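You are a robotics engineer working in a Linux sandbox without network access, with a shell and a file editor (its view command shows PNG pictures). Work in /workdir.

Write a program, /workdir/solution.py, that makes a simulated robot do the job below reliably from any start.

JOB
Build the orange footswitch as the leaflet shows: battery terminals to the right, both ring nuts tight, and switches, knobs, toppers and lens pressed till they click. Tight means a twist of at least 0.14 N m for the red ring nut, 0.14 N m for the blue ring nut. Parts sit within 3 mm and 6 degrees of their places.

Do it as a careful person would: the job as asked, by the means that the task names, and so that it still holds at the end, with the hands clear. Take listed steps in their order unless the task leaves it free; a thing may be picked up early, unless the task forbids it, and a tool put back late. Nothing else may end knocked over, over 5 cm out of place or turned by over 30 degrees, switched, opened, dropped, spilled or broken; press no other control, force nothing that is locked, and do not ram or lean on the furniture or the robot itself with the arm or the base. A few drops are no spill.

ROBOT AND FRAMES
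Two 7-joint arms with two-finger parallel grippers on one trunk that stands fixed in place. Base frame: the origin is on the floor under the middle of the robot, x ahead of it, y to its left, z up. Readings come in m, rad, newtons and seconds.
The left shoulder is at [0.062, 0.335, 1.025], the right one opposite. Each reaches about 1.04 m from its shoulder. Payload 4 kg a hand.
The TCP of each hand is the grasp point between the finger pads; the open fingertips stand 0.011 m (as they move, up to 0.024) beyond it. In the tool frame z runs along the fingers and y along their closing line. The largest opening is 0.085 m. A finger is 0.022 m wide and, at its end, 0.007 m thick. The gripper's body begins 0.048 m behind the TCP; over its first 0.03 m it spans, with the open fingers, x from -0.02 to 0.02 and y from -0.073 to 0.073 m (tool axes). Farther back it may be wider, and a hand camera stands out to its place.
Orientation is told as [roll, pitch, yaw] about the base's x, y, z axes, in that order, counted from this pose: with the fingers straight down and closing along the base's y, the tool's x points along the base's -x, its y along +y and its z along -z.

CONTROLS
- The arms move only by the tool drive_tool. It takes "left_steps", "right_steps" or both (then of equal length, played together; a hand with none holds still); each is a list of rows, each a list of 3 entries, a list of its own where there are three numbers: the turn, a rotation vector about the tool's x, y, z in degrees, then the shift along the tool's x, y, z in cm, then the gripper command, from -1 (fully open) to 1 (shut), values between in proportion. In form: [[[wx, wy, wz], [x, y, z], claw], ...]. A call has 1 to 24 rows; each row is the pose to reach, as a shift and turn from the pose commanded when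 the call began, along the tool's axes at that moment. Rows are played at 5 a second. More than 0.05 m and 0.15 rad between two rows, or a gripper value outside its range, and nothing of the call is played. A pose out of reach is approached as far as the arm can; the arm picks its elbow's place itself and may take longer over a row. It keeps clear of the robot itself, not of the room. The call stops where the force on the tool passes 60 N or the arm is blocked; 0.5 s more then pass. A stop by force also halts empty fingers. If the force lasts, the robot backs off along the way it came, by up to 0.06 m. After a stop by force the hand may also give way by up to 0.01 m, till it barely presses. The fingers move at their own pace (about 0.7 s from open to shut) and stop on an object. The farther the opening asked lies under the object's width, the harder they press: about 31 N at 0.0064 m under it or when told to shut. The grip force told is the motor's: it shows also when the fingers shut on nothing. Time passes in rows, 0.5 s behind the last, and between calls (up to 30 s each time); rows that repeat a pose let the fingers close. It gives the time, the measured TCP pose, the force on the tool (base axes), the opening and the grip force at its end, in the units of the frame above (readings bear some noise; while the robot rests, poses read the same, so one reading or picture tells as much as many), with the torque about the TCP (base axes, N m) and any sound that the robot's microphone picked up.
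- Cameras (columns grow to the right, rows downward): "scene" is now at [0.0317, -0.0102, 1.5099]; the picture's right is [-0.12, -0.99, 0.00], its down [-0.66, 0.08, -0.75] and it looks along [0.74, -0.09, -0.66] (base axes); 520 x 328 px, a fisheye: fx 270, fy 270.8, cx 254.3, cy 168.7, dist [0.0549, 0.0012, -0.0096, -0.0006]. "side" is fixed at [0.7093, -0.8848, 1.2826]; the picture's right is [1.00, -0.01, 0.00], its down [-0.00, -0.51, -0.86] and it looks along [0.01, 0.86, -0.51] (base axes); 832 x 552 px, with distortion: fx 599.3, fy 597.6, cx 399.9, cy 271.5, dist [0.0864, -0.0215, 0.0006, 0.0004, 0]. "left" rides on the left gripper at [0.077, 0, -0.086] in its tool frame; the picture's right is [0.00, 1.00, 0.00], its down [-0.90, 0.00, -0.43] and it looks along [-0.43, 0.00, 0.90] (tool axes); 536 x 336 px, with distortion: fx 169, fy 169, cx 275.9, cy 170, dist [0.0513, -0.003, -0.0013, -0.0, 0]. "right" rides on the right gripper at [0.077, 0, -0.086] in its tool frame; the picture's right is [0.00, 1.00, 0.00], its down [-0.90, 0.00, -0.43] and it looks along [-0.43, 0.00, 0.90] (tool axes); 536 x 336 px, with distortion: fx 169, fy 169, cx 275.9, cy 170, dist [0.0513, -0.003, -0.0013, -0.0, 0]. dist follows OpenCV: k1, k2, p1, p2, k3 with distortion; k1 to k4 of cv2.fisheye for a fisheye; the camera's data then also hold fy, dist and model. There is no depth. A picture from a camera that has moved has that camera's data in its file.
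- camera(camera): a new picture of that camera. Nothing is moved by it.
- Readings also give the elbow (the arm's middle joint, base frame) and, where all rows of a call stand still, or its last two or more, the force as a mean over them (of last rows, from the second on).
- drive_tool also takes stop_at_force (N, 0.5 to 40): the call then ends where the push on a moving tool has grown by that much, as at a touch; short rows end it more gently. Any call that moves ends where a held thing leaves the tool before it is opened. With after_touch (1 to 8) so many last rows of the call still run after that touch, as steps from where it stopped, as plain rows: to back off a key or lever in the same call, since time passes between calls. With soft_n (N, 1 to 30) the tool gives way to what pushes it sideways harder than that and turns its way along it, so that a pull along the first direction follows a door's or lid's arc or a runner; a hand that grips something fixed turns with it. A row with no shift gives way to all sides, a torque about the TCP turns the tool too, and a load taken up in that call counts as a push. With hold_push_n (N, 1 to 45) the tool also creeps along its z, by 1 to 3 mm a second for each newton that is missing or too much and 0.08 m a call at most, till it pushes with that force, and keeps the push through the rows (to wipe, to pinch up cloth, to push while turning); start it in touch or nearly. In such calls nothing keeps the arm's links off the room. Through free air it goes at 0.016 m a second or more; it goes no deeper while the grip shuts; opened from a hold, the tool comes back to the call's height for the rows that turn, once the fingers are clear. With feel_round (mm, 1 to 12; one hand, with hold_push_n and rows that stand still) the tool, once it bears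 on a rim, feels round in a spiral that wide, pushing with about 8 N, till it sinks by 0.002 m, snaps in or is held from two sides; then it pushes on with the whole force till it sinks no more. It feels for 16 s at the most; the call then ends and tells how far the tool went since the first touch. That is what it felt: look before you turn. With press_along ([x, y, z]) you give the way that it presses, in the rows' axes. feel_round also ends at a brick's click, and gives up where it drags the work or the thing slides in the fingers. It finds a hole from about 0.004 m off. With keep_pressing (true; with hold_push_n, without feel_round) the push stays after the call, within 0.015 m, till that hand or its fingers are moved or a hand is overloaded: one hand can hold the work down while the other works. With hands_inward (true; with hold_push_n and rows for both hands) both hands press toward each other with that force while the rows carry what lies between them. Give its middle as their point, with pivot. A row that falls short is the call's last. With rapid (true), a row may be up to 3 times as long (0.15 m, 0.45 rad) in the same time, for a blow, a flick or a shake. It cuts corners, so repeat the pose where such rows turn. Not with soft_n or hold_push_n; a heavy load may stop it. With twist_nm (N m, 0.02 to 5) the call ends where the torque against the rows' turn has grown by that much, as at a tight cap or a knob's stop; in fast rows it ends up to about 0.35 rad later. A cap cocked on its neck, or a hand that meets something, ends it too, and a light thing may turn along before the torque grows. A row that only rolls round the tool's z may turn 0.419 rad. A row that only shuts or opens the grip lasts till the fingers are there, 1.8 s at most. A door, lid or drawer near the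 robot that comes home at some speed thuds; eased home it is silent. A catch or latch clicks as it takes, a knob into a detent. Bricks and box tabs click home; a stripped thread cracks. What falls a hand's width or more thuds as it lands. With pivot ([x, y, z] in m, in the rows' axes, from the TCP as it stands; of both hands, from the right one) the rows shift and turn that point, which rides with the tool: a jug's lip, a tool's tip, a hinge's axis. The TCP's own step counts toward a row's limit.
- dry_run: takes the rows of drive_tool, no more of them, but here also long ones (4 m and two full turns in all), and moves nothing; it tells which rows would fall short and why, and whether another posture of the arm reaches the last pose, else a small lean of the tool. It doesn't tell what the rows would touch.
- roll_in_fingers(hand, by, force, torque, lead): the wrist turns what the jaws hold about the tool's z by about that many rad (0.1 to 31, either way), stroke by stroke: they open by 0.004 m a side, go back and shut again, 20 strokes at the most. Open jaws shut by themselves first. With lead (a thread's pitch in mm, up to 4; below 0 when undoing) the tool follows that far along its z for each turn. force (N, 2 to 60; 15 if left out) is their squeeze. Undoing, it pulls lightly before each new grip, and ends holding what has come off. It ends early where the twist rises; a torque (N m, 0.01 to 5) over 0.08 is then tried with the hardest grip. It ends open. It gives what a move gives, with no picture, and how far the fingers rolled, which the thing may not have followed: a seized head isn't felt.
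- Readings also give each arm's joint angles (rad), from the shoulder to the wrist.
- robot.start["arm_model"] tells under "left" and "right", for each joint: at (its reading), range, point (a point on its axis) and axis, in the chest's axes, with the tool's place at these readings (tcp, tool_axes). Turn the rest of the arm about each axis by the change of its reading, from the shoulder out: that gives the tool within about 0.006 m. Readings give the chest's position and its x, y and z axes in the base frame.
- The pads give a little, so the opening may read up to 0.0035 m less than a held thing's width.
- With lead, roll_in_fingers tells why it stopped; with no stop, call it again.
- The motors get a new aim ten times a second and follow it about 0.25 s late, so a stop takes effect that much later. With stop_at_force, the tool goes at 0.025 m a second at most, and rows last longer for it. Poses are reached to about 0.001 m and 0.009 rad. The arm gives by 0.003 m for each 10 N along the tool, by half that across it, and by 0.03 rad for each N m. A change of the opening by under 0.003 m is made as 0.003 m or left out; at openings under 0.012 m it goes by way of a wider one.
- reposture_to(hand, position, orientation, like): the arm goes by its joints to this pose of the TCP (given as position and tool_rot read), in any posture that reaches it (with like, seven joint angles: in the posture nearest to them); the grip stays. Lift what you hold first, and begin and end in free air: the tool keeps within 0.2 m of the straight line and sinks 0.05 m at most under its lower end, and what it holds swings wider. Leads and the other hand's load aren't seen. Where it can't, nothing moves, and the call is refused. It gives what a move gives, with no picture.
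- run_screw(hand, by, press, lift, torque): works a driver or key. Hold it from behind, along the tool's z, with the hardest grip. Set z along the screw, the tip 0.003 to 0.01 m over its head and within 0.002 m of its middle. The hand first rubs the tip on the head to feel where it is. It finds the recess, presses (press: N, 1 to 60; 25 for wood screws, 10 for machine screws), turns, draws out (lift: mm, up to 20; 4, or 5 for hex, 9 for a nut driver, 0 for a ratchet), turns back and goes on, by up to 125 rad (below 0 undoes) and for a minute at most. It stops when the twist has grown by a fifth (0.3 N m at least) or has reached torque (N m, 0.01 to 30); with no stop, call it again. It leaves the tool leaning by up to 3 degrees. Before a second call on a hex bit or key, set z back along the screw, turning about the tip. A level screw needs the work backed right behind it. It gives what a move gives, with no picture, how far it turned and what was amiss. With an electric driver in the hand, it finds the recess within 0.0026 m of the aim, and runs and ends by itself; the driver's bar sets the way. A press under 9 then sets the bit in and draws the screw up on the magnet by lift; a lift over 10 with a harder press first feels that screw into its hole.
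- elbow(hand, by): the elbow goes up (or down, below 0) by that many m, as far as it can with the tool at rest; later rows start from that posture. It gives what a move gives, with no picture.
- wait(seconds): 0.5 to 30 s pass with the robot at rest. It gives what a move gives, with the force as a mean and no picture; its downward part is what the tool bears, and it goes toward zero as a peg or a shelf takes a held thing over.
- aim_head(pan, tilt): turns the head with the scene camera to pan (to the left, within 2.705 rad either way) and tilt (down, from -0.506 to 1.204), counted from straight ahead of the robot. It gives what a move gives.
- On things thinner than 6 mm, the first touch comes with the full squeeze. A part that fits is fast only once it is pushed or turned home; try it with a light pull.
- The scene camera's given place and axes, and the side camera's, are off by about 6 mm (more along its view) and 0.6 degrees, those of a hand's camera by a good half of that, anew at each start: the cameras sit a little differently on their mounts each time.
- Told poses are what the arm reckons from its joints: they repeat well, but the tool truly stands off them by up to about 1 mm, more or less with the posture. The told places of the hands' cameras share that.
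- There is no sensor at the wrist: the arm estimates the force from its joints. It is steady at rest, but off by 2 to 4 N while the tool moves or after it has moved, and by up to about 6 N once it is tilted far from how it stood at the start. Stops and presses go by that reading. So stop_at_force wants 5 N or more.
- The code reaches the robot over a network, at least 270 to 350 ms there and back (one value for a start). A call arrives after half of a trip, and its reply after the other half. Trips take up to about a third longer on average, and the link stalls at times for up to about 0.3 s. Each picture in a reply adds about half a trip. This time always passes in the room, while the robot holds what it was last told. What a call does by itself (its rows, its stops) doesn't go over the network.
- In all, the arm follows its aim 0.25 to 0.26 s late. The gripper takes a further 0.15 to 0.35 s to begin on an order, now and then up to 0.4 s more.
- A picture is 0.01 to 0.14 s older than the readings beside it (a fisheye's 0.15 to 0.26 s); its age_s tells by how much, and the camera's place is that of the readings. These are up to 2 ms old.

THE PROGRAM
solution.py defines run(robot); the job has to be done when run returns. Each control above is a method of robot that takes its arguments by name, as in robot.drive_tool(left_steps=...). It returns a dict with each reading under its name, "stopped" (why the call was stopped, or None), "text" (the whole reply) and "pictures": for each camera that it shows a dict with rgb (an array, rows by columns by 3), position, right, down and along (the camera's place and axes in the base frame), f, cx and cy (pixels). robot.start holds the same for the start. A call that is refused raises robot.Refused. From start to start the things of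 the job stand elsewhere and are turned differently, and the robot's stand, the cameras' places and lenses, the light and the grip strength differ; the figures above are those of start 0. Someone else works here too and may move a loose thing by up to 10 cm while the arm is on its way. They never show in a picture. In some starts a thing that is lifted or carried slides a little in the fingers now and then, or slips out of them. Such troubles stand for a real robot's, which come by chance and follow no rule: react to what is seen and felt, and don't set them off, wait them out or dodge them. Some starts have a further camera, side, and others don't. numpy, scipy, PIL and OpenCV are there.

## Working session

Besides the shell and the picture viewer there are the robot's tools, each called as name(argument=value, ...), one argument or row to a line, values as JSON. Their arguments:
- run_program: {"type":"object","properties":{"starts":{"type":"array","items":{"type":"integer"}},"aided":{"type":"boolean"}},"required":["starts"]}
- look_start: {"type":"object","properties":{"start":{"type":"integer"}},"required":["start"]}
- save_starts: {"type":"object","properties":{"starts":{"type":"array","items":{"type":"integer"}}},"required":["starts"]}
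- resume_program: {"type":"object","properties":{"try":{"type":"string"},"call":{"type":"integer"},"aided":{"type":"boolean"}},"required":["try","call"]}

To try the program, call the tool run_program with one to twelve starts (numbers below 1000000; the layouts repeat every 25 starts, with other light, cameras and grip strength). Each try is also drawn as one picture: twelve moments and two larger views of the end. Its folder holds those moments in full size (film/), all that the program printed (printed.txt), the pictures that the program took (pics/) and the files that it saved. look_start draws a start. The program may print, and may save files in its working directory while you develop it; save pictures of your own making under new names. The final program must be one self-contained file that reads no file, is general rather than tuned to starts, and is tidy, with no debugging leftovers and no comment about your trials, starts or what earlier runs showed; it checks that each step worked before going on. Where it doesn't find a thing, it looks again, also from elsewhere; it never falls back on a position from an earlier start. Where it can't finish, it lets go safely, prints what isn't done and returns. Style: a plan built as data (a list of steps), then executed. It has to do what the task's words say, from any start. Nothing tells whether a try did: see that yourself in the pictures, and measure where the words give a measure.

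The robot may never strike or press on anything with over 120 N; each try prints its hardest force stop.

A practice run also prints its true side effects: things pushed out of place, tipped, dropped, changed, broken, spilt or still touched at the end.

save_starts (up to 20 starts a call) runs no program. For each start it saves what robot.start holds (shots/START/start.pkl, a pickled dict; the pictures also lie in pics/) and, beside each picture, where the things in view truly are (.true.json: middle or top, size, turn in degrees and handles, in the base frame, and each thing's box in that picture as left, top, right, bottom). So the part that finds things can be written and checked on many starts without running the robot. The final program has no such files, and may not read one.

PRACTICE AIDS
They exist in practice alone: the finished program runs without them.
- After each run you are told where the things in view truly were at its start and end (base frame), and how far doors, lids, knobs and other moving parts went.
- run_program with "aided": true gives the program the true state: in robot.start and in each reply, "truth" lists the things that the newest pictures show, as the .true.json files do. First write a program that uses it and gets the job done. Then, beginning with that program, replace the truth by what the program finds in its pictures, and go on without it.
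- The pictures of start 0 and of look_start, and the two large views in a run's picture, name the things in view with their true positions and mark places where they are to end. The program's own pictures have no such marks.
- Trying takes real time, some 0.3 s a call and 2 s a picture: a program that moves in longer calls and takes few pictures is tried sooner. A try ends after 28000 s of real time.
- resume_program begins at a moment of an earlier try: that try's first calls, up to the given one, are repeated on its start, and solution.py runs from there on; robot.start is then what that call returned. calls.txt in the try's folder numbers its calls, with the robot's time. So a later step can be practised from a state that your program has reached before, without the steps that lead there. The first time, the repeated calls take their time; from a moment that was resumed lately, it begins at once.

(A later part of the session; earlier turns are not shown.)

```bash
cd /workdir/dev; cat src/25_scene*; cat src/60_bench*
```

```text
# ------------------------------------------------------------------ where things are

AREA = np.array([[0.42, -0.76], [1.02, 0.76]])
FOUND = 0.6


class Relief:
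    """Heights over the table, in cells of a millimetre."""

    def __init__(self, cells):
        self.cells = cells

    def index(self, X):
        return (X[..., :2] - AREA[0]) / MM

    def at(self, X):
        i = np.clip(np.round(self.index(X)), 0, np.array(self.cells.shape) - 1).astype(int)
        return self.cells[i[..., 0], i[..., 1]]

    def under(self, X):
        """Heights of the cells that the hull of these points covers."""
        low = np.maximum(self.index(X).min(0).astype(int), 0)
        part = self.cells[low[0]:low[0] + 220, low[1]:low[1] + 220]
        covered = part[fill(np.zeros(part.shape, np.uint8), (self.index(X) - low)[:, ::-1], 1) > 0]
        return covered if covered.size else self.at(X)

    def plus(self, bodies):
        cells = self.cells.copy()
        for X in bodies:
            low = np.maximum(self.index(X).min(0).astype(int) - 1, 0)
            high = np.maximum(self.index(X).max(0).astype(int) + 2, 0)
            part = cells[low[0]:high[0], low[1]:high[1]]
            if part.size:
                np.maximum(part, fill(np.zeros_like(part), (self.index(X) - low)[:, ::-1], X[:, 2].max()), out=part)
        return Relief(cells)

    def rest(self, kind, P):
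        """The pose that a shape sinks into from P."""
        for _ in range(2):
            X = apply(P, kind.skin)
            arm, gap = X - P[:3, 3], self.at(X) - X[:, 2]
            near = gap > gap.max() - 0.02
            sink = linprog([1, 0, 0], -np.c_[np.ones(len(X)), arm[:, 1], -arm[:, 0]][near], -gap[near],
                           bounds=[(None, None), (-0.25, 0.25), (-0.25, 0.25)]).x
            P = nudged(P, [0, 0, sink[0], sink[1], sink[2], 0])
        return P

    def widened(self, by):
        return Relief(cv2.dilate(self.cells, disc(by)))


class Thing:
    """A part of the footswitch. `views` are the close pictures that show it where it lies now, and `trace` is
    where it last was, for when its pose isn't known."""

    def __init__(self, name, kind):
        self.name, self.kind = name, kind
        self.pose, self.views, self.trace, self.mounted = None, [], None, False

    def bodies(self):
        return [apply(self.pose, piece.corners) for piece in self.kind.pieces]

    def forget(self):
        if self.pose is not None:
            self.trace = self.pose[:3, 3]
        self.pose, self.views, self.mounted = None, [], False


def find_plate(view):
    """The plate's pose from its red and its blue socket, or None."""
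    spots = []
    for colour in BUSHINGS:
        _, _, stats, middles = cv2.connectedComponentsWithStats(((view.map(colour) > 0.5) & view.free).astype(np.uint8))
        spots.append(view.on_level(middles[1:][stats[1:, 4] > 60], BENCH_HEIGHT + 0.016))
    poses = [pose([*(red + blue)[:2] / 2, BENCH_HEIGHT], turn(heading(blue - red) * EZ))
             for red, blue in itertools.product(*spots) if abs(np.linalg.norm(blue - red) - 0.136) < 0.015]
    scores = [score([Sight(view, PLATE, inv(view.eye) @ P, view.free)]) for P in poses]
    return poses[np.argmax(scores)] if max(scores, default=0) > FOUND else None


def calibrate(views, plate):
    """Fits a camera's place on its tool, and the plate's pose, to the finger pads and the sockets."""
    fingers = [pads(view.width) for view in views]

    def unknowns(x):
        return nudged(MOUNT, x[:6]), nudged(plate, np.r_[x[6:9], 0, 0, x[9]])

    def sights(x):
        mount, P = unknowns(x)
        return ([Sight(v, kind, inv(mount), v.framed, clear) for v, (kind, clear) in zip(views, fingers)]
                + [Sight(v, PLATE, inv(v.tool @ mount) @ P, v.free) for v in views])

    x, share = fit(sights, [4 * MM] * 3 + [0.01] * 5 + [3 * MM, 0.05], (12, 8, 5, 3, 2, 2))
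    return (*unknowns(x), share)


def slide(P, sights, reaches=(6, 4, 3, 2)):
    """Fits a pose to its sights by sliding and turning it on the level."""
    def moved(x):
        return nudged(P, [x[0], x[1], 0, 0, 0, x[2]])

    return moved(fit(lambda x: sights(moved(x)), [0.01, 0.01, 0.3], reaches)[0])


def leading(kind, poses, rating, most):
    """The best rated of these poses of a shape that differ from each other in how it is turned or how high it lies."""
    chosen = []
    for value, P in sorted(((rating(P), P) for P in poses), key=first, reverse=True):
        if value < 0.2 or len(chosen) == most:
            break
        if all(kind.apart(P, Q) > 0.7 or abs(Q[2, 3] - P[2, 3]) > 9 * MM for Q in chosen):
            chosen.append(P)
    return chosen


class Scene:
    """The bench: the plate in its jig, the parts, and the cloth that lies about.

    `mirages` lists the kinds and points where a find didn't stand a closer look.
    """

    def __init__(self, plate, things):
        self.plate, self.things, self.mirages = plate, things, []
        self.level = plate[2, 3]
        table = Relief(np.full(np.round((AREA[1] - AREA[0]) / MM).astype(int), self.level - TABLE_DROP, np.float32))
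        self.ground = table.plus([apply(plate, corners) for corners in [BOARD] + FIXTURES])
        self.cloth = table

    def bodies(self, things):
        return [X for thing in things if thing.pose is not None for X in thing.bodies()]

    def tops(self, things):
        return Relief(np.zeros_like(self.ground.cells)).plus(self.bodies(things))

    def support(self, thing):
        """What the thing may lie on."""
        return self.ground.plus(self.bodies(t for t in self.things if t.mounted and t is not thing))

    def obstacles(self, thing=None):
        """All that is hard, except this thing."""
        return self.ground.plus(self.bodies(t for t in self.things if t is not thing))

    def clutter(self, floor=0.0):
        """All that a moving arm keeps well clear of, and a floor at this height."""
        return Relief(np.maximum(np.maximum(self.obstacles().cells, self.cloth.cells), np.float32(floor))).widened(12)

    def mosaic(self, colour, views, X):
        """The colour's mean likeness at the points X over the views."""
        total, weights = np.zeros(X.shape[:-1]), np.full(X.shape[:-1], 1e-3)
        for view in views:
            C = apply(inv(view.eye), X)
            uv = view.pixels(C)
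            weight = view.at(view.free, uv) * (C[..., 2] > 0.03) * (0.2 / np.linalg.norm(C, axis=-1)) ** 2
            total += weight * view.at(view.map(colour), uv)
            weights += weight
        return total / weights

    def grid(self, step):
        x, y = (np.arange(low, high, step) for low, high in AREA.T)
        return np.stack(np.broadcast_arrays(x[:, None], y, 0.0), -1)

    def find_cloth(self, views):
        """Cloth reaches as high as every view shows its colour."""
        X = self.grid(4 * MM)
        heights = np.full(X.shape[:2], self.level - TABLE_DROP, np.float32)
        solid = np.ones(heights.shape, bool)
        for z in self.level + np.arange(-0.008, 0.07, 0.012):
            solid &= self.mosaic("teal", views, X + z * EZ) > 0.6
            heights[solid] = z + 0.008
        heights = cv2.morphologyEx(cv2.medianBlur(heights, 3), cv2.MORPH_CLOSE, np.ones((5, 5)))
        self.cloth = Relief(cv2.resize(heights, self.ground.cells.shape[::-1], interpolation=cv2.INTER_NEAREST))

    def patches(self, kinds, views, support):
        """The middles of the patches on the bench that have the colour of these kinds and are not yet known."""
        step, X = 2 * MM, self.grid(2 * MM)
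        X[..., 2] = support.at(X) + max(np.mean([k.middle + STAND_HEIGHT * bool(k.stand) for k in kinds]), 5 * MM)
        mask = self.mosaic(kinds[0].colour, views, X) > 0.28
        mask &= (X[..., 0] > 0.485) & (X[..., 0] < 0.97) & (self.cloth.at(X) < self.level)
        known = self.tops(t for t in self.things if not t.mounted or t.kind.colour == kinds[0].colour)
        known = known.plus(apply(self.plate, p.corners) for p in PLATE.pieces if p.colour == kinds[0].colour)
        mask &= known.widened(3).at(X) == 0
        gap = np.ones((7, 7) if kinds[0].radius > 0.025 and kinds[0].spins == 1 else (3, 3))
        mask = cv2.morphologyEx(mask.astype(np.uint8), cv2.MORPH_CLOSE, gap)
        count, labels = cv2.connectedComponents(mask)
        sizes = [np.ptp(k.pieces[0].corners, axis=0) for k in kinds]
        least, most = 0.15 * min(s[0] * s[1] for s in sizes), 3 * max(s.max() for s in sizes)
        middles = []
        for n in np.flatnonzero(np.bincount(labels.ravel(), minlength=count) * step ** 2 > least)[1:]:
            middle, sides, _ = cv2.minAreaRect((X[labels == n][:, :2] / MM).astype(np.float32))
            if min(sides) > 4 and max(sides) * MM < most:
                middles.append(np.r_[middle, 0] * MM)
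        return middles

    def unhidden(self, view, thing, at):
        """The pixels of the view that can tell of a thing at this point."""
        eye, masked = view.eye, []
        for other in self.things:
            if other is thing or other.pose is None or np.linalg.norm(other.pose[:3, 3] - at) > 0.1 + other.kind.radius:
                continue
            for X in other.bodies():
                in_front = np.linalg.norm(X - eye[:3, 3], axis=1).min() < np.linalg.norm(at - eye[:3, 3])
                if other.kind.colour == thing.kind.colour or in_front and X[:, 2].max() > at[2]:
                    masked.append(X)
        masked += [apply(self.plate, p.corners) for p in PLATE.pieces if p.colour == thing.kind.colour]
        here, there = apply(inv(self.plate), [at, at + 0.03 * unit(eye[:3, 3] - at)])
        if here[2] < 0 and (np.clip(there, BOARD[0], BOARD[7]) == there)[:2].all():
            masked.append(apply(self.plate, np.clip(here + box(60, 60, 60), BOARD[0], BOARD[7])))
        return view.free & ~view.paint(masked, inv(eye), 1)

    def witness(self, thing, at, views, most=5):
        """A function that gives the sights of the thing in a pose, in the views that show this point best."""
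        def distance(view):
            return np.linalg.norm(view.eye[:3, 3] - at)

        around = at + min(thing.kind.radius, 0.02) * np.array([[0, 0, 0], EX, -EX, EY, -EY])
        seeing = [v for v in views if v.at(v.free, v.project(around)).sum() >= 3 and distance(v) < 0.45]
        chosen = [(v, inv(v.eye), self.unhidden(v, thing, at)) for v in sorted(seeing, key=distance)[:most]]
        return lambda P: [Sight(view, thing.kind, back @ P, free) for view, back, free in chosen]

    def settle(self, kind, P, sights, support):
        """Fits a guessed pose, both as resting and freely; returns the better one with its score."""
        reach = int(np.clip(kind.radius / 0.007, 5, 12))
        resting = slide(P, sights, (reach, 4, 3, 2))
        around = apply(resting, kind.corners)[:, None] + barrel((2 + 0.25 * kind.radius / MM, 0), sides=4)
        even = np.ptp(support.under(around.reshape(-1, 3))) < MM or bool(kind.stand)
        if not even:
            resting = slide(support.rest(kind, resting), sights, (reach, 4, 2))
        x, _ = fit(lambda x: sights(nudged(resting, x)), [0.006] * 3 + [0.2] * 3, (reach, 4, 3, 2))
        free = nudged(resting, x)
        return max((score(sights(resting)), resting), (score(sights(free)) - (0.1 if even else 0.02), free), key=first)

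    def rank_poses(self, thing, middle, views, support, again=True):
        """Tries the ways in which the thing can lie about a point; returns scores and poses, the best first."""
        kind, middle = thing.kind, middle * [1, 1, 0]
        near = support.under(middle + barrel((2 * min(kind.radius, 0.03) / MM, 0), sides=8))
        levels = [z for z in np.unique(near) if np.mean(near == z) > 0.1]
        levels += [self.level + STAND_HEIGHT] * bool(kind.stand)
        sights = self.witness(thing, middle + (max(levels, default=self.level) + kind.middle) * EZ, views)
        guesses = []
        for level, up in itertools.product(levels, kind.rests):
            R = turn(swing(up, EZ))
            for yaw in np.arange(0, 360 / (kind.spins if abs(up[2]) > 0.99 else 1), 15) * DEG:
                guesses.append(pose(middle + (level - kind.lowest(R)) * EZ, turn(yaw * EZ) @ R))

        others = self.tops(t for t in self.things if not t.mounted and t is not thing)

        def doubt(P):
            X = apply(P, kind.skin)
            clashes = np.mean(others.at(X) > X[:, 2]) > 0.03
            return kind.steady * (P[2, 2] < 0.8) + 0.025 * (P[2, 2] < -0.95) + 0.06 * clashes

        def rating(P):
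            return score(sights(P)[:3]) - doubt(P)

        if kind.spins == 1:
            guesses = [shifted(P, shift * kind.radius * P[:3, 0] * [1, 1, 0]) @ spun(flip)
                       for P in leading(kind, guesses, rating, 6)
                       for shift, flip in itertools.product(np.linspace(-0.8, 0.8, 13), (0, np.pi))]
        results = [self.settle(kind, P, sights, support)
                   for P in leading(kind, guesses, rating, 5 if kind.spins == 1 else 9)]
        if thing.pose is not None:
            results.append((score(sights(thing.pose)) - 0.1, thing.pose))
        results = [(0.0, None)] + [(value - doubt(P), P) for value, P in results]
        value, P = max(results, key=first)
        if again and value > 0.4 and np.linalg.norm(P[:2, 3] - middle[:2]) > min(3 * MM, 0.08 * kind.radius):
            results += self.rank_poses(thing, P[:3, 3], views, support, False)
        return sorted(results, key=first, reverse=True)

    def search(self, views):
        """Looks in the views for all things whose place isn't known: in all together, then in each by itself."""
        support = self.support(None)
        for colour in ("orange", "green", "red", "blue", "yellow", "dark", "white"):
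            tried = []
            for group in [views] + [[view] for view in views[::-1]] * (len(views) > 1):
                lost = [t for t in self.things if t.pose is None and t.kind.colour == colour]
                if lost:
                    middles = [m for m in self.patches([t.kind for t in lost], group, support)
                               if all(np.linalg.norm(m - old) > 8 * MM for old in tried)]
                    tried += middles
                    self.assign(lost, middles, views, support)

    def assign(self, lost, middles, views, support):
        """Lets things of one colour compete for its patches."""
        results = {kind: [self.rank_poses(t, m, views, support)[0] for m in middles]
                   for kind, t in {t.kind: t for t in lost}.items()}
        scores = np.array([[value for value, _ in results[t.kind]] for t in lost]).reshape(len(lost), -1)
        if DEBUG > 1 and middles: print(np.round(np.array(middles)[:, :2], 3).tolist(), [t.name for t in lost], scores.round(2).tolist())  #DBG
        for row, col in zip(*linear_sum_assignment(np.maximum(scores, FOUND), maximize=True)):
            thing, P = lost[row], results[lost[row].kind][col][1]
            taken = [t.pose[:3, 3] for t in self.things if t.pose is not None and t.kind.colour == thing.kind.colour]
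            taken += [point for kind, point in self.mirages if kind is thing.kind]
            if scores[row, col] > FOUND and all(np.linalg.norm(point - P[:3, 3]) > 0.012 for point in taken):
                thing.pose = P
                self.note_stand(thing)

    def note_stand(self, thing):
        foot = thing.pose[2, 3] - thing.kind.middle
        if abs(foot - self.ground.at(thing.pose[:3, 3]) - STAND_HEIGHT) < 3 * MM:
            place = pose(thing.pose[:3, 3], self.plate[:3, :3])
            self.ground = self.ground.plus([apply(place, corners) for corners in thing.kind.stand])
DEBUG = False  #DBG


# ------------------------------------------------------------------ looking and getting about

class Bench:
    """Both arms at the bench: how they move over it and what they see on it."""

    def __init__(self, robot, things):
        self.link, self.things, self.scene = Link(robot), things, None
        self.arms = [Arm(self.link, hand) for hand in HANDS]

    def get_ready(self):
        """Brings the hands over the bench, finds the plate, calibrates the cameras and surveys the parts."""
        for arm in self.arms:
            arm.go(pose([0.64, np.clip(arm.aim[1, 3], -0.35, 0.15), 0.95], arm.unrolled(0.2)[:3, :3]))
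        for arm in self.arms:
            arm.go(pose([0.66, arm.side * 0.27, 0.91], tool_axes(np.pi)))
            arm.raise_elbow()
            arm.note_home()
        plate, views = self.seek_plate(), []
        for arm in self.arms[::-1]:
            arm.plate = plate
            seen = self.view_plate(arm) + self.view_side(arm)
            arm.camera.mount, arm.plate, share = calibrate(seen, plate)
            print("calib", arm.hand, round(share, 2), arm.plate[:3, 3], round(np.degrees(heading(arm.plate[:3, 0])), 2))  #DBG
            if share < 0.4:
                raise Setback(f"the {arm.hand} camera doesn't show the plate clearly")
            arm.go(self.parking(arm))
            arm.parked = True
            views += seen
        both = sum(arm.plate for arm in self.arms)
        self.scene = Scene(pose(both[:3, 3] / 2, turn(heading(both[:3, 0]) * EZ)), self.things)
        self.scene.find_cloth(views)
        self.scene.search(views)
        for t in self.things: print(t.name, t.pose is not None and brief(t.pose))  #DBG

    def seek_plate(self):
        for arm in self.arms[::-1]:
            home = arm.aim
            for x, aside in itertools.product((0.74, 0.62), (0.08, 0.28)):
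                arm.go(arm.camera_over(np.array([x, arm.side * aside, BENCH_HEIGHT]), np.pi, 0.22), settle=1)
                plate = find_plate(arm.look())
                if plate is not None:
                    return plate
            arm.go(home)
        raise Setback("the plate isn't to be seen")

    def view_plate(self, arm):
        views, outward = [], np.pi - arm.side * np.pi / 2
        for x, aside, yaw, opening in ((0, 0.05, -outward, 0.05), (0.025, 0, np.pi, 0.025), (0, 0.03, outward, WIDEST)):
            arm.go(arm.camera_over(arm.plate[:3, 3] + [x, arm.side * aside, 0], yaw, 0.175), opening, settle=2)
            views.append(arm.look())
        return views

    def view_side(self, arm):
        """Pictures of the arm's half of the bench."""
        views = []
        for x, aside in ((0.065, 0.12), (-0.075, 0.21), (0.065, 0.30), (-0.055, 0.39)):
            goal = arm.camera_over(arm.plate[:3, 3] + [x, arm.side * aside, 0], np.pi - arm.side * np.pi / 2, 0.205)
            if self.scene:
                self.travel(arm, goal, WIDEST)
            else:
                arm.go(goal, WIDEST, settle=1)
            views.append(arm.look())
        return views

    @staticmethod
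    def parking(arm):
        return pose(arm.plate[:3, 3] + [-0.015, arm.side * 0.4, 0.135], tool_axes(np.pi))

    def park(self, arm):
        if not arm.parked:
            self.fly(arm, self.parking(arm))
            arm.parked = True

    def travel(self, arm, goal, opening=None):
        """Takes the arm to a pose, once the other one is out of the way."""
        for other in self.arms:
            if other is not arm:
                self.park(other)
        arm.parked = False
        self.fly(arm, goal, opening)

    def fly(self, arm, goal, opening=None):
        """Goes up, over all that is or may be on the bench, and down, swinging out no farther than needed."""
        arm.unwind()
        points, step, margin = gripper_points(40, 85), 0.045, 0.012
        if arm.load:
            points = np.vstack([points, apply(arm.load.held, arm.load.thing.kind.skin[::5])])
            step, margin = 0.03, margin + arm.load.sag
        farthest = max(0.88, *(apply(T, points)[:, 0].max() for T in (arm.aim, goal)))

        def across(height):
            a, b = (shifted(T, max(height - T[2, 3], 0) * EZ) for T in (arm.aim, goal))
            return [shifted(T, min(farthest - apply(T, points)[:, 0].max(), 0) * EX)
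                    for T in [a] + arm.route(a, b, step)]

        path = across(0)
        dense = np.array([shifted(a, f * (b - a)[:3, 3]) for a, b in zip(path, path[1:]) for f in (0, 0.33, 0.67)]
                         + [goal])
        tallest = max((X[:, 2].max() for X in self.scene.bodies(t for t in self.things if not t.mounted)), default=0)
        far = np.linalg.norm((goal - arm.aim)[:2, 3]) > 0.1
        rise = overlap(dense, points, self.scene.clutter(tallest * far)) + margin
        ascent = []
        if rise.max() > 0:
            path = across((dense[:, 2, 3] + rise)[rise > 0].max())
            ascent = between(arm.aim, path[0], step)
            path += path[-1:] + between(path[-1], goal, step)
        arm.sweep(ascent + path, opening, len(ascent))

    def vantage(self, arm, point, earlier, side, floor):
        """A tool pose over the `floor` that shows the point closely and at a slant: from the given `side`
        (a direction, or zero), and from another side than the earlier views."""
        axes = [turn(-lean * DEG * EY) @ tool_axes(yaw * DEG) for lean in (0, 20, 40) for yaw in range(0, 360, 15)]
        rays = [MOUNT[:3, :3] @ [0, np.sin(a), np.cos(a)] for a in np.radians([-20, -5, 7])]
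        options = [(pose(point - R @ (MOUNT[:3, 3] + far * ray), R), R @ ray, far)
                   for R, ray, far in itertools.product(axes, rays, (0.135, 0.15, 0.17, 0.2, 0.24, 0.3))]
        T, ray, far = (np.array(column) for column in zip(*options))
        line = point - ray[:, None] * np.arange(0.04, 0.13, 0.01)[:, None]
        cost = far / 0.01 + 0.5 * abs(arm.posture(T)[2] - arm.roll) + 12 * (1 + T[:, 2, 2])
        cost += 10 * (self.scene.cloth.at(line) > line[..., 2]).any(1) + 12 * abs(np.arccos(-ray[:, 2]) - 0.55)
        cost += 20 * (ray * side).sum(1)
        for view in earlier:
            cost += 12 * np.clip(1 - np.arccos(np.clip(ray @ unit(point - view.eye[:3, 3]), -1, 1)) / 0.75, 0, 1)
        fits = arm.reaches(T) & (ray[:, 2] < -0.55)
        fits[fits] = overlap(T[fits], gripper_points(85), self.scene.clutter(floor)) < -0.012
        if not fits.any():
            raise Setback(f"the {arm.hand} hand can't get a view of {point.round(2)}")
        return T[np.where(fits, cost, np.inf).argmin()]

    def nearest_arm(self, point):
        return self.arms[0] if point[1] > 0 else self.arms[1]

    def view_point(self, arm, point, earlier=(), side=0, floor=0.0):
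        self.travel(arm, self.vantage(arm, point, earlier, side, floor), WIDEST)
        return arm.look()

    def see_plate(self, arm, view):
        """Follows the plate, which has some play in its jig: by the sockets, or by the cover once that is on."""
        cover = [t for t in self.things if t.mounted and t.kind is COVER]
        kind, place = (LID, inv(self.scene.plate) @ cover[0].pose) if cover else (PLATE, np.eye(4))
        front = self.scene.bodies(t for t in self.things if t.mounted
                                  and (t.pose[2, 3] > self.scene.level + 0.04 or not cover))
        if arm.load:
            front += [apply(view.tool @ arm.load.held, piece.corners) for piece in arm.load.thing.kind.pieces]
        free = view.free & ~view.paint(front, inv(view.eye), 1)

        def moved(plate, x):
            return nudged(plate, [x[0], x[1], 0, 0, 0, x[2]])

        x, share = fit(lambda x: [Sight(view, kind, inv(view.eye) @ moved(arm.plate, x) @ place, free)],  #DBG
                       [MM, MM, 0.01], (4, 3, 2), 12)  #DBG
        print("plate", (x[:2] / MM).round(1), round(x[2] / DEG, 2), round(share, 2)); NOTE("plate", view, kind, moved(arm.plate, x) @ place, free)  #DBG
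        x, _ = fit(lambda x: [Sight(view, kind, inv(view.eye) @ moved(arm.plate, x) @ place, free)],
                   [MM, MM, 0.01], (4, 3, 2), 12)
        for each in self.arms:
            each.plate = moved(each.plate, x)

    def survey(self):
        """Looks over the whole bench anew, for all parts that are still loose."""
        views = []
        for arm in sorted(self.arms, key=lambda arm: arm.parked):
            views += [self.view_point(arm, arm.plate[:3, 3] + [0, arm.side * 0.05, 0.04])] + self.view_side(arm)
        for thing in self.things:
            if not thing.mounted:
                thing.forget()
        self.scene.search(views)
        for t in self.things: t.mounted or print("  survey", t.name, t.pose is not None and brief(t.pose))  #DBG

    def seek(self, thing):
        """Looks at one part of the bench after another, beginning where the thing last was, till it is found."""
        centre = self.scene.plate[:3, 3]
        trace = centre if thing.trace is None else np.r_[thing.trace[:2], self.scene.level]
        points = [centre + [x, y, 0] for x in (-0.14, 0, 0.14) for y in np.linspace(-0.48, 0.48, 7)]
        views = []
        for point in [trace, trace] + sorted(points, key=lambda point: np.linalg.norm(point - trace)):
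            floor = self.scene.level + 0.075 * (abs(point[1] - centre[1]) > 0.3)
            views = views[-1:] + [self.view_point(self.nearest_arm(point), point, views[-1:], floor=floor)]
            self.scene.search(views)
            print("seek", thing.name, point.round(2), thing.pose is not None and brief(thing.pose))  #DBG
            if thing.pose is not None:
                return
        raise Setback(f"the {thing.name} isn't to be found")

    def examine(self, thing, arm):
        """Looks closely at where the thing was, from more sides if it lies oddly or its pose is in doubt.
        Returns whether it is still there."""
        scene, was = self.scene, thing.pose[:3, 3]
        support, views = scene.support(thing), []
        for count in (2, 3, 4):
            point = thing.pose[:3, 3]
            while len(views) < count:
                views.append(self.view_point(arm, point, views))
            (value, P), *rivals = scene.rank_poses(thing, point, views, support)
            print("examine", thing.name, len(views), round(value, 2), P is not None and brief(P)); P is not None and [NOTE("exam", q.view, thing, P, q.free) for q in scene.witness(thing, point, views)(P)]; TRUE(thing, P)  #DBG
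            if value < 0.3:
                break
            thing.pose = P
            usual = value > 0.78 and P[2, 2] > -0.1 and abs(P[2, :3]).max() > 0.998
            in_doubt = any(other > value - 0.04 and thing.kind.apart(P, Q) > 1 for other, Q in rivals)
            if not in_doubt and (usual or count > 2):
                break
        if value > FOUND - 0.1:
            thing.views = views
            return np.linalg.norm(P[:2, 3] - was[:2]) < 0.03
        scene.mirages.append((thing.kind, was))
        thing.forget()
        scene.search(views)
        return False

    def find_top(self, battery, arm):
        """Tells the battery's top from its bottom, which looks the same, by where its wide terminal is."""
        view = self.view_point(arm, apply(battery.pose, WIDE_TERMINAL[0] * EX), side=battery.pose[:3, 0])

        def greenness(P):
            red, green, blue = view.sample(view.project(apply(P, WIDE_TERMINAL))[None])[0].T
            return np.mean((green - red) / (red + green + blue + 0.1))

        print("top", greenness(battery.pose), greenness(battery.pose @ pose(R=turn(np.pi * EX)))); NOTE("term", view, battery, battery.pose, view.free)  #DBG
        battery.pose = min(battery.pose, battery.pose @ pose(R=turn(np.pi * EX)), key=greenness)

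    def locate(self, thing, arm=None):
        """Makes sure where the thing lies now, as this arm sees it if it is still there."""
        for _ in range(5):
            if thing.pose is None:
                self.seek(thing)
            arm = arm or self.nearest_arm(thing.pose[:3, 3])
            if self.examine(thing, arm):
                if thing.kind is BATTERY and thing.pose[2, 2] < 0.7:
                    self.find_top(thing, arm)
                return
            arm = None
        raise Setback(f"the {thing.name} isn't to be made out")
```

```bash
cd /workdir/dev; cat src/70_porter* src/80_builder* src/90_main*; cat rx1.py pv.py reg.py
```

```text
# ------------------------------------------------------------------ taking parts and putting them down

ASKEW = 10 * DEG


class Porter(Bench):
    """Takes parts and puts them down. `shunned` are the tool poses that went wrong with the part at hand."""

    def __init__(self, robot, things):
        super().__init__(robot, things)
        self.shunned = []

    @staticmethod
    def span(kind, held):
        """How far a thing in this pose in the tool frame reaches toward each pad."""
        x, y, z = apply(held, kind.skin).T
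        y = y[(abs(x) < 0.014) & (z < 0.026)]
        return np.array([y.min(initial=0), y.max(initial=0)])

    def opening_for(self, thing, T):
        """How far to open the fingers round the thing, and the tool pose T raised as that asks for."""
        girth, hard = 2 * abs(self.span(thing.kind, inv(T) @ thing.pose)).max(), self.scene.obstacles(thing)
        openings = [min(round(girth / MM + spare), 85) for spare in SPARES]
        rises, near = (np.maximum([overlap(T[None], gripper_points(opening), relief)[0] for opening in openings], 0)
                       for relief in (hard, hard.widened(2)))
        n = np.argmin(near + 2 * rises - np.array(SPARES) * 0.1 * MM)
        return openings[n] * MM, shifted(T, min(rises[n], 3 * MM) * approach(T))

    @staticmethod
    def clearance(thing, T, opening):
        """How far the tool has to rise from T for its fingertips to be well over the thing."""
        top = apply(thing.pose, thing.kind.corners)[:, 2].max()
        return max(top + 8 * MM - apply(T, finger_bodies(opening)[0])[:, 2].min(), 0.012)

    def centre_load(self, arm):
        """Follows how the pads push the held thing: to their middle, and square to them as far as its width shows."""
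        load, kind = arm.load, arm.load.thing.kind
        y, excess = load.held[1, :3], arm.width - load.width
        axis = unit(y * [1, 1, 0]) if kind.spins == 24 else np.round(y / abs(y).max() * 0.51)
        kept = excess / max(np.ptp(self.span(kind, load.held)) - load.width, excess) if excess > MM else 0
        load.held = nudged(load.held, np.r_[0, 0, 0, (1 - kept) * swing(load.held[:3, :3] @ axis, EY)])
        load.held[1, 3] -= self.span(kind, load.held).mean() if kept else load.held[1, 3]

    def last_look(self, arm, thing):
        """How the thing's pose has to be corrected, or None if it isn't there any more."""
        view, point = arm.look(), thing.pose[:3, 3]
        views = [view] + [v for v in thing.views if v.camera is arm.camera]
        P = slide(thing.pose, self.scene.witness(thing, point, views, 2))
        value = score(self.scene.witness(thing, point, [view])(P))
        print("hover", round(value, 2), brief(P), ((P - thing.pose)[:3, 3] / MM).round(1)); [NOTE("hover", q.view, thing, P, q.free) for q in self.scene.witness(thing, point, [view])(P)]  #DBG
        if value < 0.2 or np.linalg.norm(P[:3, 3] - point) > 5 * MM:
            return None
        round_and_upright = thing.kind.spins == 24 and abs(P[2, 2]) > 0.9
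        return pose(P[:3, 3] - point) if round_and_upright else P @ inv(thing.pose)

    def pick(self, thing, move, seen=True):
        """Takes the thing, after a last look if it has been `seen` where it lies.

        Returns whether that went as planned. If not, the hand is empty and clear of the thing.
        """
        arm = move.arm
        opening, T = self.opening_for(thing, move.pick)
        over = self.clearance(thing, T, opening)
        self.travel(arm, shifted(T, max(over + 4 * MM, 0.025) * approach(T)), max(opening, 0.045))
        correction = self.last_look(arm, thing) if seen else np.eye(4)
        if correction is None:
            return False
        thing.pose, T = correction @ thing.pose, correction @ T
        arm.go(shifted(T, over * approach(T)), opening, settle=2)
        top = apply(thing.pose, thing.kind.pieces[0].corners)[:, 2].max()
        depth = top - apply(T, finger_bodies(opening)[0])[:, 2].min()
        if arm.touch(T, 10, 3 * MM * (depth < 3 * MM), 5 * MM) > max(0.4 * depth, 3 * MM):
            arm.rise(over)
            raise Setback(f"the fingers met something at the {thing.name}")
        T, square = arm.tool, (move.width + 1) * MM
        held = inv(T) @ thing.pose
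        if not square - 5 * MM < arm.grip(0) < max(square, np.ptp(self.span(thing.kind, held))) + 2.5 * MM:
            print("wrong width", round(arm.width / MM, 1))  #DBG
            arm.grip(max(opening, arm.width + 5 * MM))
            arm.rise(over)
            return False
        arm.load = Load(thing, held, min(arm.width, square), T)
        self.centre_load(arm)
        print("grip", round(arm.width / MM, 1), np.degrees(turn_of(arm.load.held[:3, :3] @ held[:3, :3].T)).round(1), (arm.load.held - held)[:3, 3].round(4) / MM)  #DBG
        thing.forget()
        return True

    def see_load(self, arm):
        """Finds how the thing sits in the fingers now, where a long one may have swung down. Returns the view."""
        load, view = arm.load, arm.look()
        self.centre_load(arm)
        free = self.scene.unhidden(view, load.thing, apply(view.tool, load.held[:3, 3]))

        def sights(held):
            return [Sight(view, load.thing.kind, inv(arm.camera.mount) @ held, free)]

        def refined(held, handicap):
            spread = [MM, 0.5 * MM, 2 * MM, 0.01, 0.04, 0.01]
            x, share = fit(lambda x: sights(nudged(held, x)), spread, (9, 6, 4, 3, 3), 16)
            return score(sights(nudged(held, x))) + 0.4 * share - handicap, nudged(held, x)

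        results = [refined(load.held, 0)]
        if load.thing.kind.radius > 0.05:
            pivot, down = pose((tip_depth(arm.width) - 0.008) * EZ), -view.tool[2, :3] * [1, 0, 1]
            swung = [shifted(pivot @ pose(R=turn(by * DEG * EY)) @ inv(pivot) @ load.held, sunk * MM * down)
                     for by in range(-42, 43, 6) for sunk in (0, 4, 8)]
            results.append(refined(max(swung, key=lambda held: score(sights(held))), 0.12))
        was = load.held  #DBG
        load.held = max(results, key=first)[1]
        print("in hand", round(score(sights(was)), 2), round(score(sights(load.held)), 2), ((load.held - was)[:3, 3] / MM).round(1), np.degrees(turn_of(load.held[:3, :3] @ was[:3, :3].T)).round(1), round(arm.width / MM, 1), np.array([r[0] for r in results]).round(2)); NOTE("held", view, load.thing, load.held, free)  #DBG
        return view

    @staticmethod
    def tool_for(load, goal, near):
        """The tool pose nearest to `near` that has the held thing at the goal."""
        T, spins = goal @ inv(load.held), load.thing.kind.spins
        spin = turn_of(goal[:3, :3].T @ near[:3, :3] @ T[:3, :3].T @ goal[:3, :3])[2]
        return goal @ spun(spin - wrap(spin, 2 * np.pi / spins) * (spins < 24)) @ inv(load.held)

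    def let_go(self, arm):
        """Opens the fingers a little and draws them out. The thing is taken to lie where it was held."""
        load, arm.load = arm.load, None
        load.thing.pose = arm.tool @ load.held
        opening, _ = self.opening_for(load.thing, arm.tool)
        arm.grip(max(opening, arm.width + 4 * MM))
        arm.rise(self.clearance(load.thing, arm.aim, opening))

    def put_down(self, arm, goal, planned):
        """Stands the held thing on the board in the goal pose, with the tool about as planned.
        If it hangs askew, the board levels it."""
        load = arm.load
        print("stop", brief(planned, True))  #DBG
        self.shunned.append(planned)
        self.travel(arm, shifted(planned, (0.025 + load.sag) * EZ))
        self.see_load(arm)
        T, force = self.tool_for(load, goal, planned), 6
        if angle(T[:3, 2], planned[:3, 2]) > ASKEW:
            T, force = planned, 15
        else:
            arm.go(shifted(T, 0.02 * EZ))
        if arm.touch(T, force, 4 * MM, 3 * MM) > 8 * MM + 0.2 * load.sag:
            raise Setback(f"something is in the way of putting the {load.thing.name} down")
        self.shunned.pop()
        self.let_go(arm)
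        load.thing.pose[2, 3] = self.scene.level - load.thing.kind.lowest(load.thing.pose[:3, :3])

    @staticmethod
    def fingertips_at(arm, point, yaw, opening):
        """The tool pose that has the fingertips at the point, leaning as little as the arm's reach allows."""
        outward = unit((point - arm.shoulder) * [1, 1, 0])
        for lean in (0, 1, 2, 4, 8, 14, 22, 32, 42, 52):
            R = turn(lean * DEG * np.cross(outward, EZ)) @ tool_axes(yaw)
            T = pose(point - tip_depth(opening) * R[:, 2], R)
            if arm.reaches(T):
                return T
        raise Setback(f"the {arm.hand} hand doesn't reach {point.round(2)}")

    def drag(self, thing):
        """Draws a thing that no grip fits toward the open board, with shut fingertips pressed on its top."""
        middle, body = thing.pose[:3, 3], thing.bodies()[0]
        aside = (middle - self.scene.plate[:3, 3]) * [1, 1, 0]
        way = -EX if aside[0] > 0.1 else unit(aside)
        behind = np.clip(((middle - body) @ way).max() - 6 * MM, 0, 0.025)
        point = np.r_[(middle - behind * way)[:2], body[:, 2].max()]
        arm = self.nearest_arm(point)
        T = self.fingertips_at(arm, point, np.pi, 0)
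        print("drag", brief(T, True))  #DBG
        if overlap(T[None], gripper_points(0), self.scene.obstacles(thing))[0] < 2 * MM:
            self.travel(arm, shifted(T, 0.03 * EZ), 0)
            if arm.touch(T, 6, 0.02) < 0.012:
                pressed = shifted(arm.aim, -1.5 * MM * EZ)
                arm.play([pressed] + between(pressed, shifted(pressed, 0.045 * way), 5 * MM), stop_at_force=25)
            arm.rise(0.03)

    def free_hands(self):
        """Puts what is still held back where it was taken from, and notes where a thing was lost."""
        for arm in self.arms:
            if arm.load and self.link.clicked:
                self.let_go(arm)
            elif arm.load:
                load, arm.load = arm.load, None
                load.thing.trace = arm.tool[:3, 3]
                load.width = min(load.width, arm.grip(0))
                if load.width > MM:
                    arm.load = load
                    way = inv(arm.tool) @ load.origin
                    if np.linalg.norm(way[:3, 3]) > 0.02 or np.linalg.norm(turn_of(way[:3, :3])) > ASKEW:
                        self.travel(arm, shifted(load.origin, (0.03 + load.sag) * EZ))
                    arm.touch(load.origin, 10, 3 * MM)
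                    self.let_go(arm)


# ------------------------------------------------------------------ mounting the parts

ATTEMPTS = 8


class Builder(Porter):
    """Carries out the steps of the plan."""

    def bring(self, step):
        """Gets the part into a grip in which it can be mounted and returns that move, or None if the part
        turns out to have fallen onto its seat. A part that was mounted in vain is taken off first."""
        thing, seat, arm = step.thing, step.seat(self.scene.plate), None
        for _ in range(8):
            loose, thing.mounted = not thing.mounted, False
            if loose:
                self.locate(thing, arm)
                if np.linalg.norm((thing.pose - seat)[:3, 3]) < 4 * MM and thing.kind.apart(thing.pose, seat) < ASKEW:
                    return None
            planner = Planner(self.scene, self.arms, step, self.shunned)
            move = planner.first_move(straight=loose)
            if move is None:
                self.drag(thing)
                raise Setback(f"no grip fits the {thing.name} where it lies")
            if move.place is not None and step.hides and not self.sits_right(step.hides):
                if not self.carry_out(step.hides):
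                    raise Setback(f"the {step.hides.thing.name} under it is out of place")
                continue
            print("move", move.arm.hand, brief(move.pick, True), move.place is not None and brief(move.place, True))  #DBG
            arm = move.arm
            self.shunned.append(move.pick)
            if self.pick(thing, move, seen=loose):
                self.shunned.pop()
                arm.rise(0.015 + (0 if loose else step.entry))
                if move.place is not None:
                    return move
                self.put_down(arm, *planner.stop_for(arm))
        raise Setback(f"the {thing.name} couldn't be got into a good grip")

    def insert(self, step, move):
        """Lowers the held part onto its seat, and gives it a firm push if it is one that clicks."""
        arm, load, T, clicks = move.arm, move.arm.load, move.place, step.action == "press"
        for _ in range(3):
            T = self.tool_for(load, step.seat(arm.plate), T)
            self.travel(arm, shifted(T, min(step.entry + 0.045, 0.09) * EZ))
            self.see_plate(arm, self.see_load(arm))
            T = self.tool_for(load, step.seat(arm.plate), T)
            above = shifted(T, (step.entry + 5 * MM) * EZ)
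            if np.linalg.norm(arm.within_reach(above) - above) > MM or angle(T[:3, 2], move.place[:3, 2]) > ASKEW:
                break
            arm.go(above, settle=1)
            fingers = overlap(T[None], gripper_points(round(arm.width / MM)), self.scene.obstacles())[0]
            allowed = max(fingers, 0) + 4 * MM
            state = lambda tag: print(tag, ((inv(step.seat(arm.plate)) @ arm.tool @ load.held)[:3, 3] / MM).round(1), "allowed", round(allowed / MM, 1), np.round(arm.read("contact_force"), 1), self.link.clicked)  #DBG
            state("above")  #DBG
            if arm.touch(T, 7, 8 * MM) > allowed:
                state("rim")  #DBG
                arm.feel_round(PUSH if clicks else 10)
            state("touch")  #DBG
            if clicks and self.link.clicked:
                return
            if arm.tool[2, 3] - T[2, 3] < allowed:
                if clicks:
                    arm.push()
                    state("push")  #DBG
                return
            arm.rise(above[2, 3] - arm.aim[2, 3])
        self.shunned += [load.origin, move.place]
        raise Setback(f"the {step.thing.name} doesn't go onto its seat")

    def place(self, step):
        """Puts the part on its seat and lets go of it."""
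        move = self.bring(step)
        if move:
            self.insert(step, move)
            self.let_go(move.arm)
        step.thing.pose, step.thing.mounted = step.seat(self.scene.plate), True

    def arm_for(self, step):
        """The arm at work, if it reaches the part's seat with its fingers straight down; else the nearer one."""
        T = pose(step.seat(self.scene.plate)[:3, 3] + 0.04 * EZ, tool_axes(np.pi))
        return min(self.arms, key=lambda arm: (not arm.reaches(T), arm.parked, np.linalg.norm(T[:3, 3] - arm.shoulder)))

    def sits_right(self, step):
        """Whether pictures, from a second side if need be, show the part on its seat."""
        thing, arm, views = step.thing, min(self.arms, key=lambda arm: arm.parked), []
        for _ in range(2):
            views.append(self.view_point(arm, thing.pose[:3, 3], views))
            if thing.kind is not COVER:
                self.see_plate(arm, views[-1])
            seat = step.seat(arm.plate)
            sights = self.scene.witness(thing, seat[:3, 3], views)
            x, _ = fit(lambda x: sights(nudged(seat, x)), [4 * MM] * 3 + [0.07] * 3, (6, 4, 3, 2), 30)
            there, best = score(sights(seat)), score(sights(nudged(seat, x)))
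            print("mounted", round(there, 2), round(best, 2), (x[:3] / MM).round(1), np.degrees(x[3:]).round(1)); [NOTE("mounted", q.view, thing, nudged(seat, x), q.free) for q in sights(seat)]; TRUE(thing, seat)  #DBG
            near = np.linalg.norm(x[:3]) < 3 * MM and thing.kind.apart(seat, nudged(seat, x)) < 6 * DEG
            if max(there, best) > max(0.4, score(sights(seat @ spun(np.pi))) - 0.05) and (near or there > best - 0.08):
                return True
        return False

    def press_on_top(self, step):
        """Presses on the part with shut fingers."""
        arm, top = self.arm_for(step), step.thing.kind.corners[:, 2].max()
        T = self.fingertips_at(arm, apply(step.seat(arm.plate), top * EZ), np.pi - arm.side * np.pi / 2, 0)
        self.travel(arm, shifted(T, 0.015 * EZ), 0)
        arm.touch(T, 7, 4 * MM)
        print("thumb", round((arm.tool - T)[2, 3] / MM, 1))  #DBG
        arm.push()
        print("thumb", round((arm.tool - T)[2, 3] / MM, 1), self.link.clicked)  #DBG
        arm.rise(0.015)

    def tighten(self, step):
        """Turns a ring nut down. Returns whether it is tight: the twist has risen, and it is at the thread's end."""
        arm, height, gap, twisted = self.arm_for(step), 2 * step.thing.kind.middle, np.inf, False
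        yaw = np.pi + heading(step.thing.pose[:3, 3] - arm.shoulder) + 1.0

        def tool_at(z, opening):
            foot = apply(arm.plate, step.place - THREAD * EZ)
            return self.fingertips_at(arm, foot + z * EZ, yaw, opening)

        self.travel(arm, shifted(tool_at(height, 0.015), 0.025 * EZ), 0.034)
        self.see_plate(arm, arm.look())
        for _ in range(6):
            top, before = tool_at(height, 0.015), gap
            arm.go(shifted(top, (min(gap, THREAD + 5 * MM) + 5 * MM) * EZ), 0.015, settle=3)
            gap = arm.touch(top, 6, 4 * MM, 1.5 * MM)
            arm.rise(5 * MM)
            print("nut", round(gap / MM, 1), twisted); TRUE(step.thing, step.thing.pose)  #DBG
            if twisted and gap < 2.5 * MM:
                return True
            if gap > THREAD + 5 * MM or not twisted and gap > max(before - MM, 2.5 * MM):
                break
            way = np.clip(gap + MM, 2 * MM, 4.5 * MM)
            arm.grip(0.034)
            arm.touch(tool_at(max(gap, way) + 1.5 * MM, 0.024), 10)
            if twisted:
                arm.turn_nut(-np.pi)
                arm.grip(0.034)
            twisted = arm.turn_nut(2 * np.pi * way / PITCH)
            arm.grip(0.034)
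            arm.rise(height + 5 * MM)
        return False

    def lay(self, step):
        if not (step.thing.mounted and self.sits_right(step)):
            self.place(step)
            if not self.sits_right(step):
                raise Setback(f"the {step.thing.name} doesn't sit right")

    def press(self, step):
        if not self.link.clicked:
            self.place(step)
        for _ in range(2):
            if not self.link.clicked:
                self.press_on_top(step)
        if not self.link.clicked:
            raise Setback(f"the {step.thing.name} hasn't clicked")
        step.thing.pose, step.thing.mounted = step.seat(self.scene.plate), True

    def screw(self, step):
        if not step.thing.mounted:
            self.lay(step)
        if not self.tighten(step):
            self.place(step)
            raise Setback(f"the {step.thing.name} didn't run down its thread")
        step.thing.pose = shifted(step.seat(self.scene.plate), -THREAD * EZ)

    def carry_out(self, step):
        """Does a step, with a new look at everything after each setback. Returns whether it is done."""
        self.link.clicked, self.shunned = False, []
        while step.setbacks < ATTEMPTS:
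            try:
                if self.scene is None:
                    self.get_ready()
                elif step.setbacks:
                    self.free_hands()
                    self.survey()
                self.scene.mirages = []
                getattr(self, step.action)(step)
                return True
            except Exception as setback:
                step.setbacks += 1
                print(f"Setback with the {step.thing.name}: {setback}")
                isinstance(setback, Setback) or print(traceback.format_exc())  #DBG
        return False

    def withdraw(self):
        """Lets go safely and takes the hands clear of the work."""
        for _ in range(3):
            try:
                self.free_hands()
                for arm in self.arms if self.scene else ():
                    self.park(arm)
                return
            except Exception as setback:
                print(f"Setback while withdrawing: {setback}")


def run(robot):
    plan = make_plan()
    builder = Builder(robot, [step.thing for step in plan])
    while plan and builder.carry_out(plan[0]):
        plan.pop(0)
    builder.withdraw()
    if plan:
        print("Not done:", ", ".join(f"{step.action} the {step.thing.name}" for step in plan))
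    else:
        print("The footswitch is built.")
from nv import *
import vt,zlib
def scene(d,i):
    s=pickle.load(open(f'{d}/state{i}.pkl','rb'));plan=make_plan();T=[p.thing for p in plan]
    sc=Scene(s['plate'],T);sc.ground=Relief(pickle.loads(zlib.decompress(s['ground'])));sc.cloth=Relief(pickle.loads(zlib.decompress(s['cloth'])))
    for t,(P,m,vs) in zip(T,s['things']): t.pose,t.mounted=P,m
    return sc,plan,s
def brief(P): return f'({P[0,3]:.4f},{P[1,3]:.4f},{P[2,3]:.4f}) up {P[2,:3].round(2)} yaw {np.degrees(heading(P[:3,0])):.0f}'
if __name__=='__main__':
  for r,i,vs,at in [('018_start110',0,(15,16),(.8166,.2411,.7657)),('018_start110',0,(20,21),(.621,.062,.7657)),('018_start108',4,(56,57),(.9015,.0562,.775)),('018_start108',4,(61,62),(.598,-.009,.776))]:
    d=run_dir(r);P=stream(d+'/views.pkl');sc,plan,s=scene(d,i);t=sc.things[i];t0=time.time()
    v,Q=sc.best_pose(t,np.array(at),[getview(P[n]) for n in vs],sc.support(t));print(r,round(v,2),brief(Q),round(time.time()-t0,1))
# pv.py RUNFOLDER from to [crop] : contact sheet of a clean run's pictures
import glob,json,re,cv2,sys,numpy as np
from PIL import Image
d='/workdir/runs/'+sys.argv[1];a,b=int(sys.argv[2]),int(sys.argv[3])
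fs=sorted(glob.glob(d+'/pics/*.png'),key=lambda f:int(re.findall(r'\d+',f)[-1]))
ims=[]
for f in fs:
    n=int(re.findall(r'\d+',f)[-1])
    if a<=n<=b and ('left' in f or 'right' in f):
        im=np.array(Image.open(f).convert('RGB'))
        im=cv2.resize(im[80:290,171:381],(315,315),interpolation=cv2.INTER_CUBIC) if len(sys.argv)>4 else im.copy()
        ims.append(cv2.putText(im,f.split('/')[-1][:-4],(3,14),0,.5,(255,255,0),1))
w=5 if len(sys.argv)>4 else 3
ims+=[ims[0]*0]*(-len(ims)%w)
Image.fromarray(np.vstack([np.hstack(ims[i:i+w]) for i in range(0,len(ims),w)])).save('/workdir/dev/a.png')
# reg.py NAMEPART.. : re-fit all logged examinations, compare with the true tilt and place
from rx1 import *
from multiprocessing import Pool
data=[x for x in pickle.load(open('alldata.pkl','rb')) if any(a in x['name'] for a in sys.argv[1:])]
def job(run):
    d='/workdir/runs/'+run;P=stream(d+'/views.pkl');out=[]
    for x in data:
        if x['run']!=run: continue
        sc,plan,s=scene(d,x['step']);t=sc.things[x['step']]
        if t.name!=x['name']: continue
        k=t.kind;mid=np.array([k.corners.min(0),k.corners.max(0)]).mean(0);true=apply(x['P'],mid)-x['err']*MM
        for q in sc.things:
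            if q is not t and q.pose is not None and q.kind is k and np.linalg.norm(q.pose[:3,3]-true)<.012: q.pose=None
        t.pose,t.mounted=None,False;views=[getview(P[n]) for n in x['ns']];t0=time.process_time()
        (v,Q),*rv=sc.rank_poses(t,x['P'][:3,3]+[.0015,-.001,0],views,sc.support(t));x['margin']=v-max([0]+[a for a,W in rv if W is not None and Q is not None and k.apart(Q,W)>1])
        if Q is None: out.append((x,v,999,999,0));continue
        out.append((x,v,np.degrees(angle(Q[:3,2],EZ)),np.linalg.norm((apply(Q,mid)-true)[:2])/MM,time.process_time()-t0))
    return out
if __name__=='__main__':
    res=sum(Pool(2).map(job,sorted({x['run'] for x in data})),[]);bad=0
    for x,v,tilt,e,_ in res:
        if abs(tilt-x['tilt'])>15 or e>3.5:
            bad+=1;print(x['run'],x['name'],x['ns'],'true',x['tilt'],'now',round(tilt),round(v,2),round(e,1),'margin',round(x['margin'],3),'was',round(np.degrees(angle(x['P'][:3,2],EZ))),x['line'].split('(')[0].split()[-1])
    for nm in sorted({r[0]['name'] for r in res}):
        for up in (1,0):
            m=np.array([r[0]['margin'] for r in res if r[0]['name']==nm and (r[0]['tilt']<20)==up])
            if len(m): print(nm,'upright' if up else 'other',len(m),'margin pct',np.percentile(m,[5,25,50]).round(3).tolist(),'contested',(m<.05).mean().round(2))
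    print('bad',bad,'of',len(res),'mean score',np.mean([r[1] for r in res]).round(3),'p5',np.percentile([r[1] for r in res],5).round(2),'cpu',np.mean([r[4] for r in res]).round(2))
```

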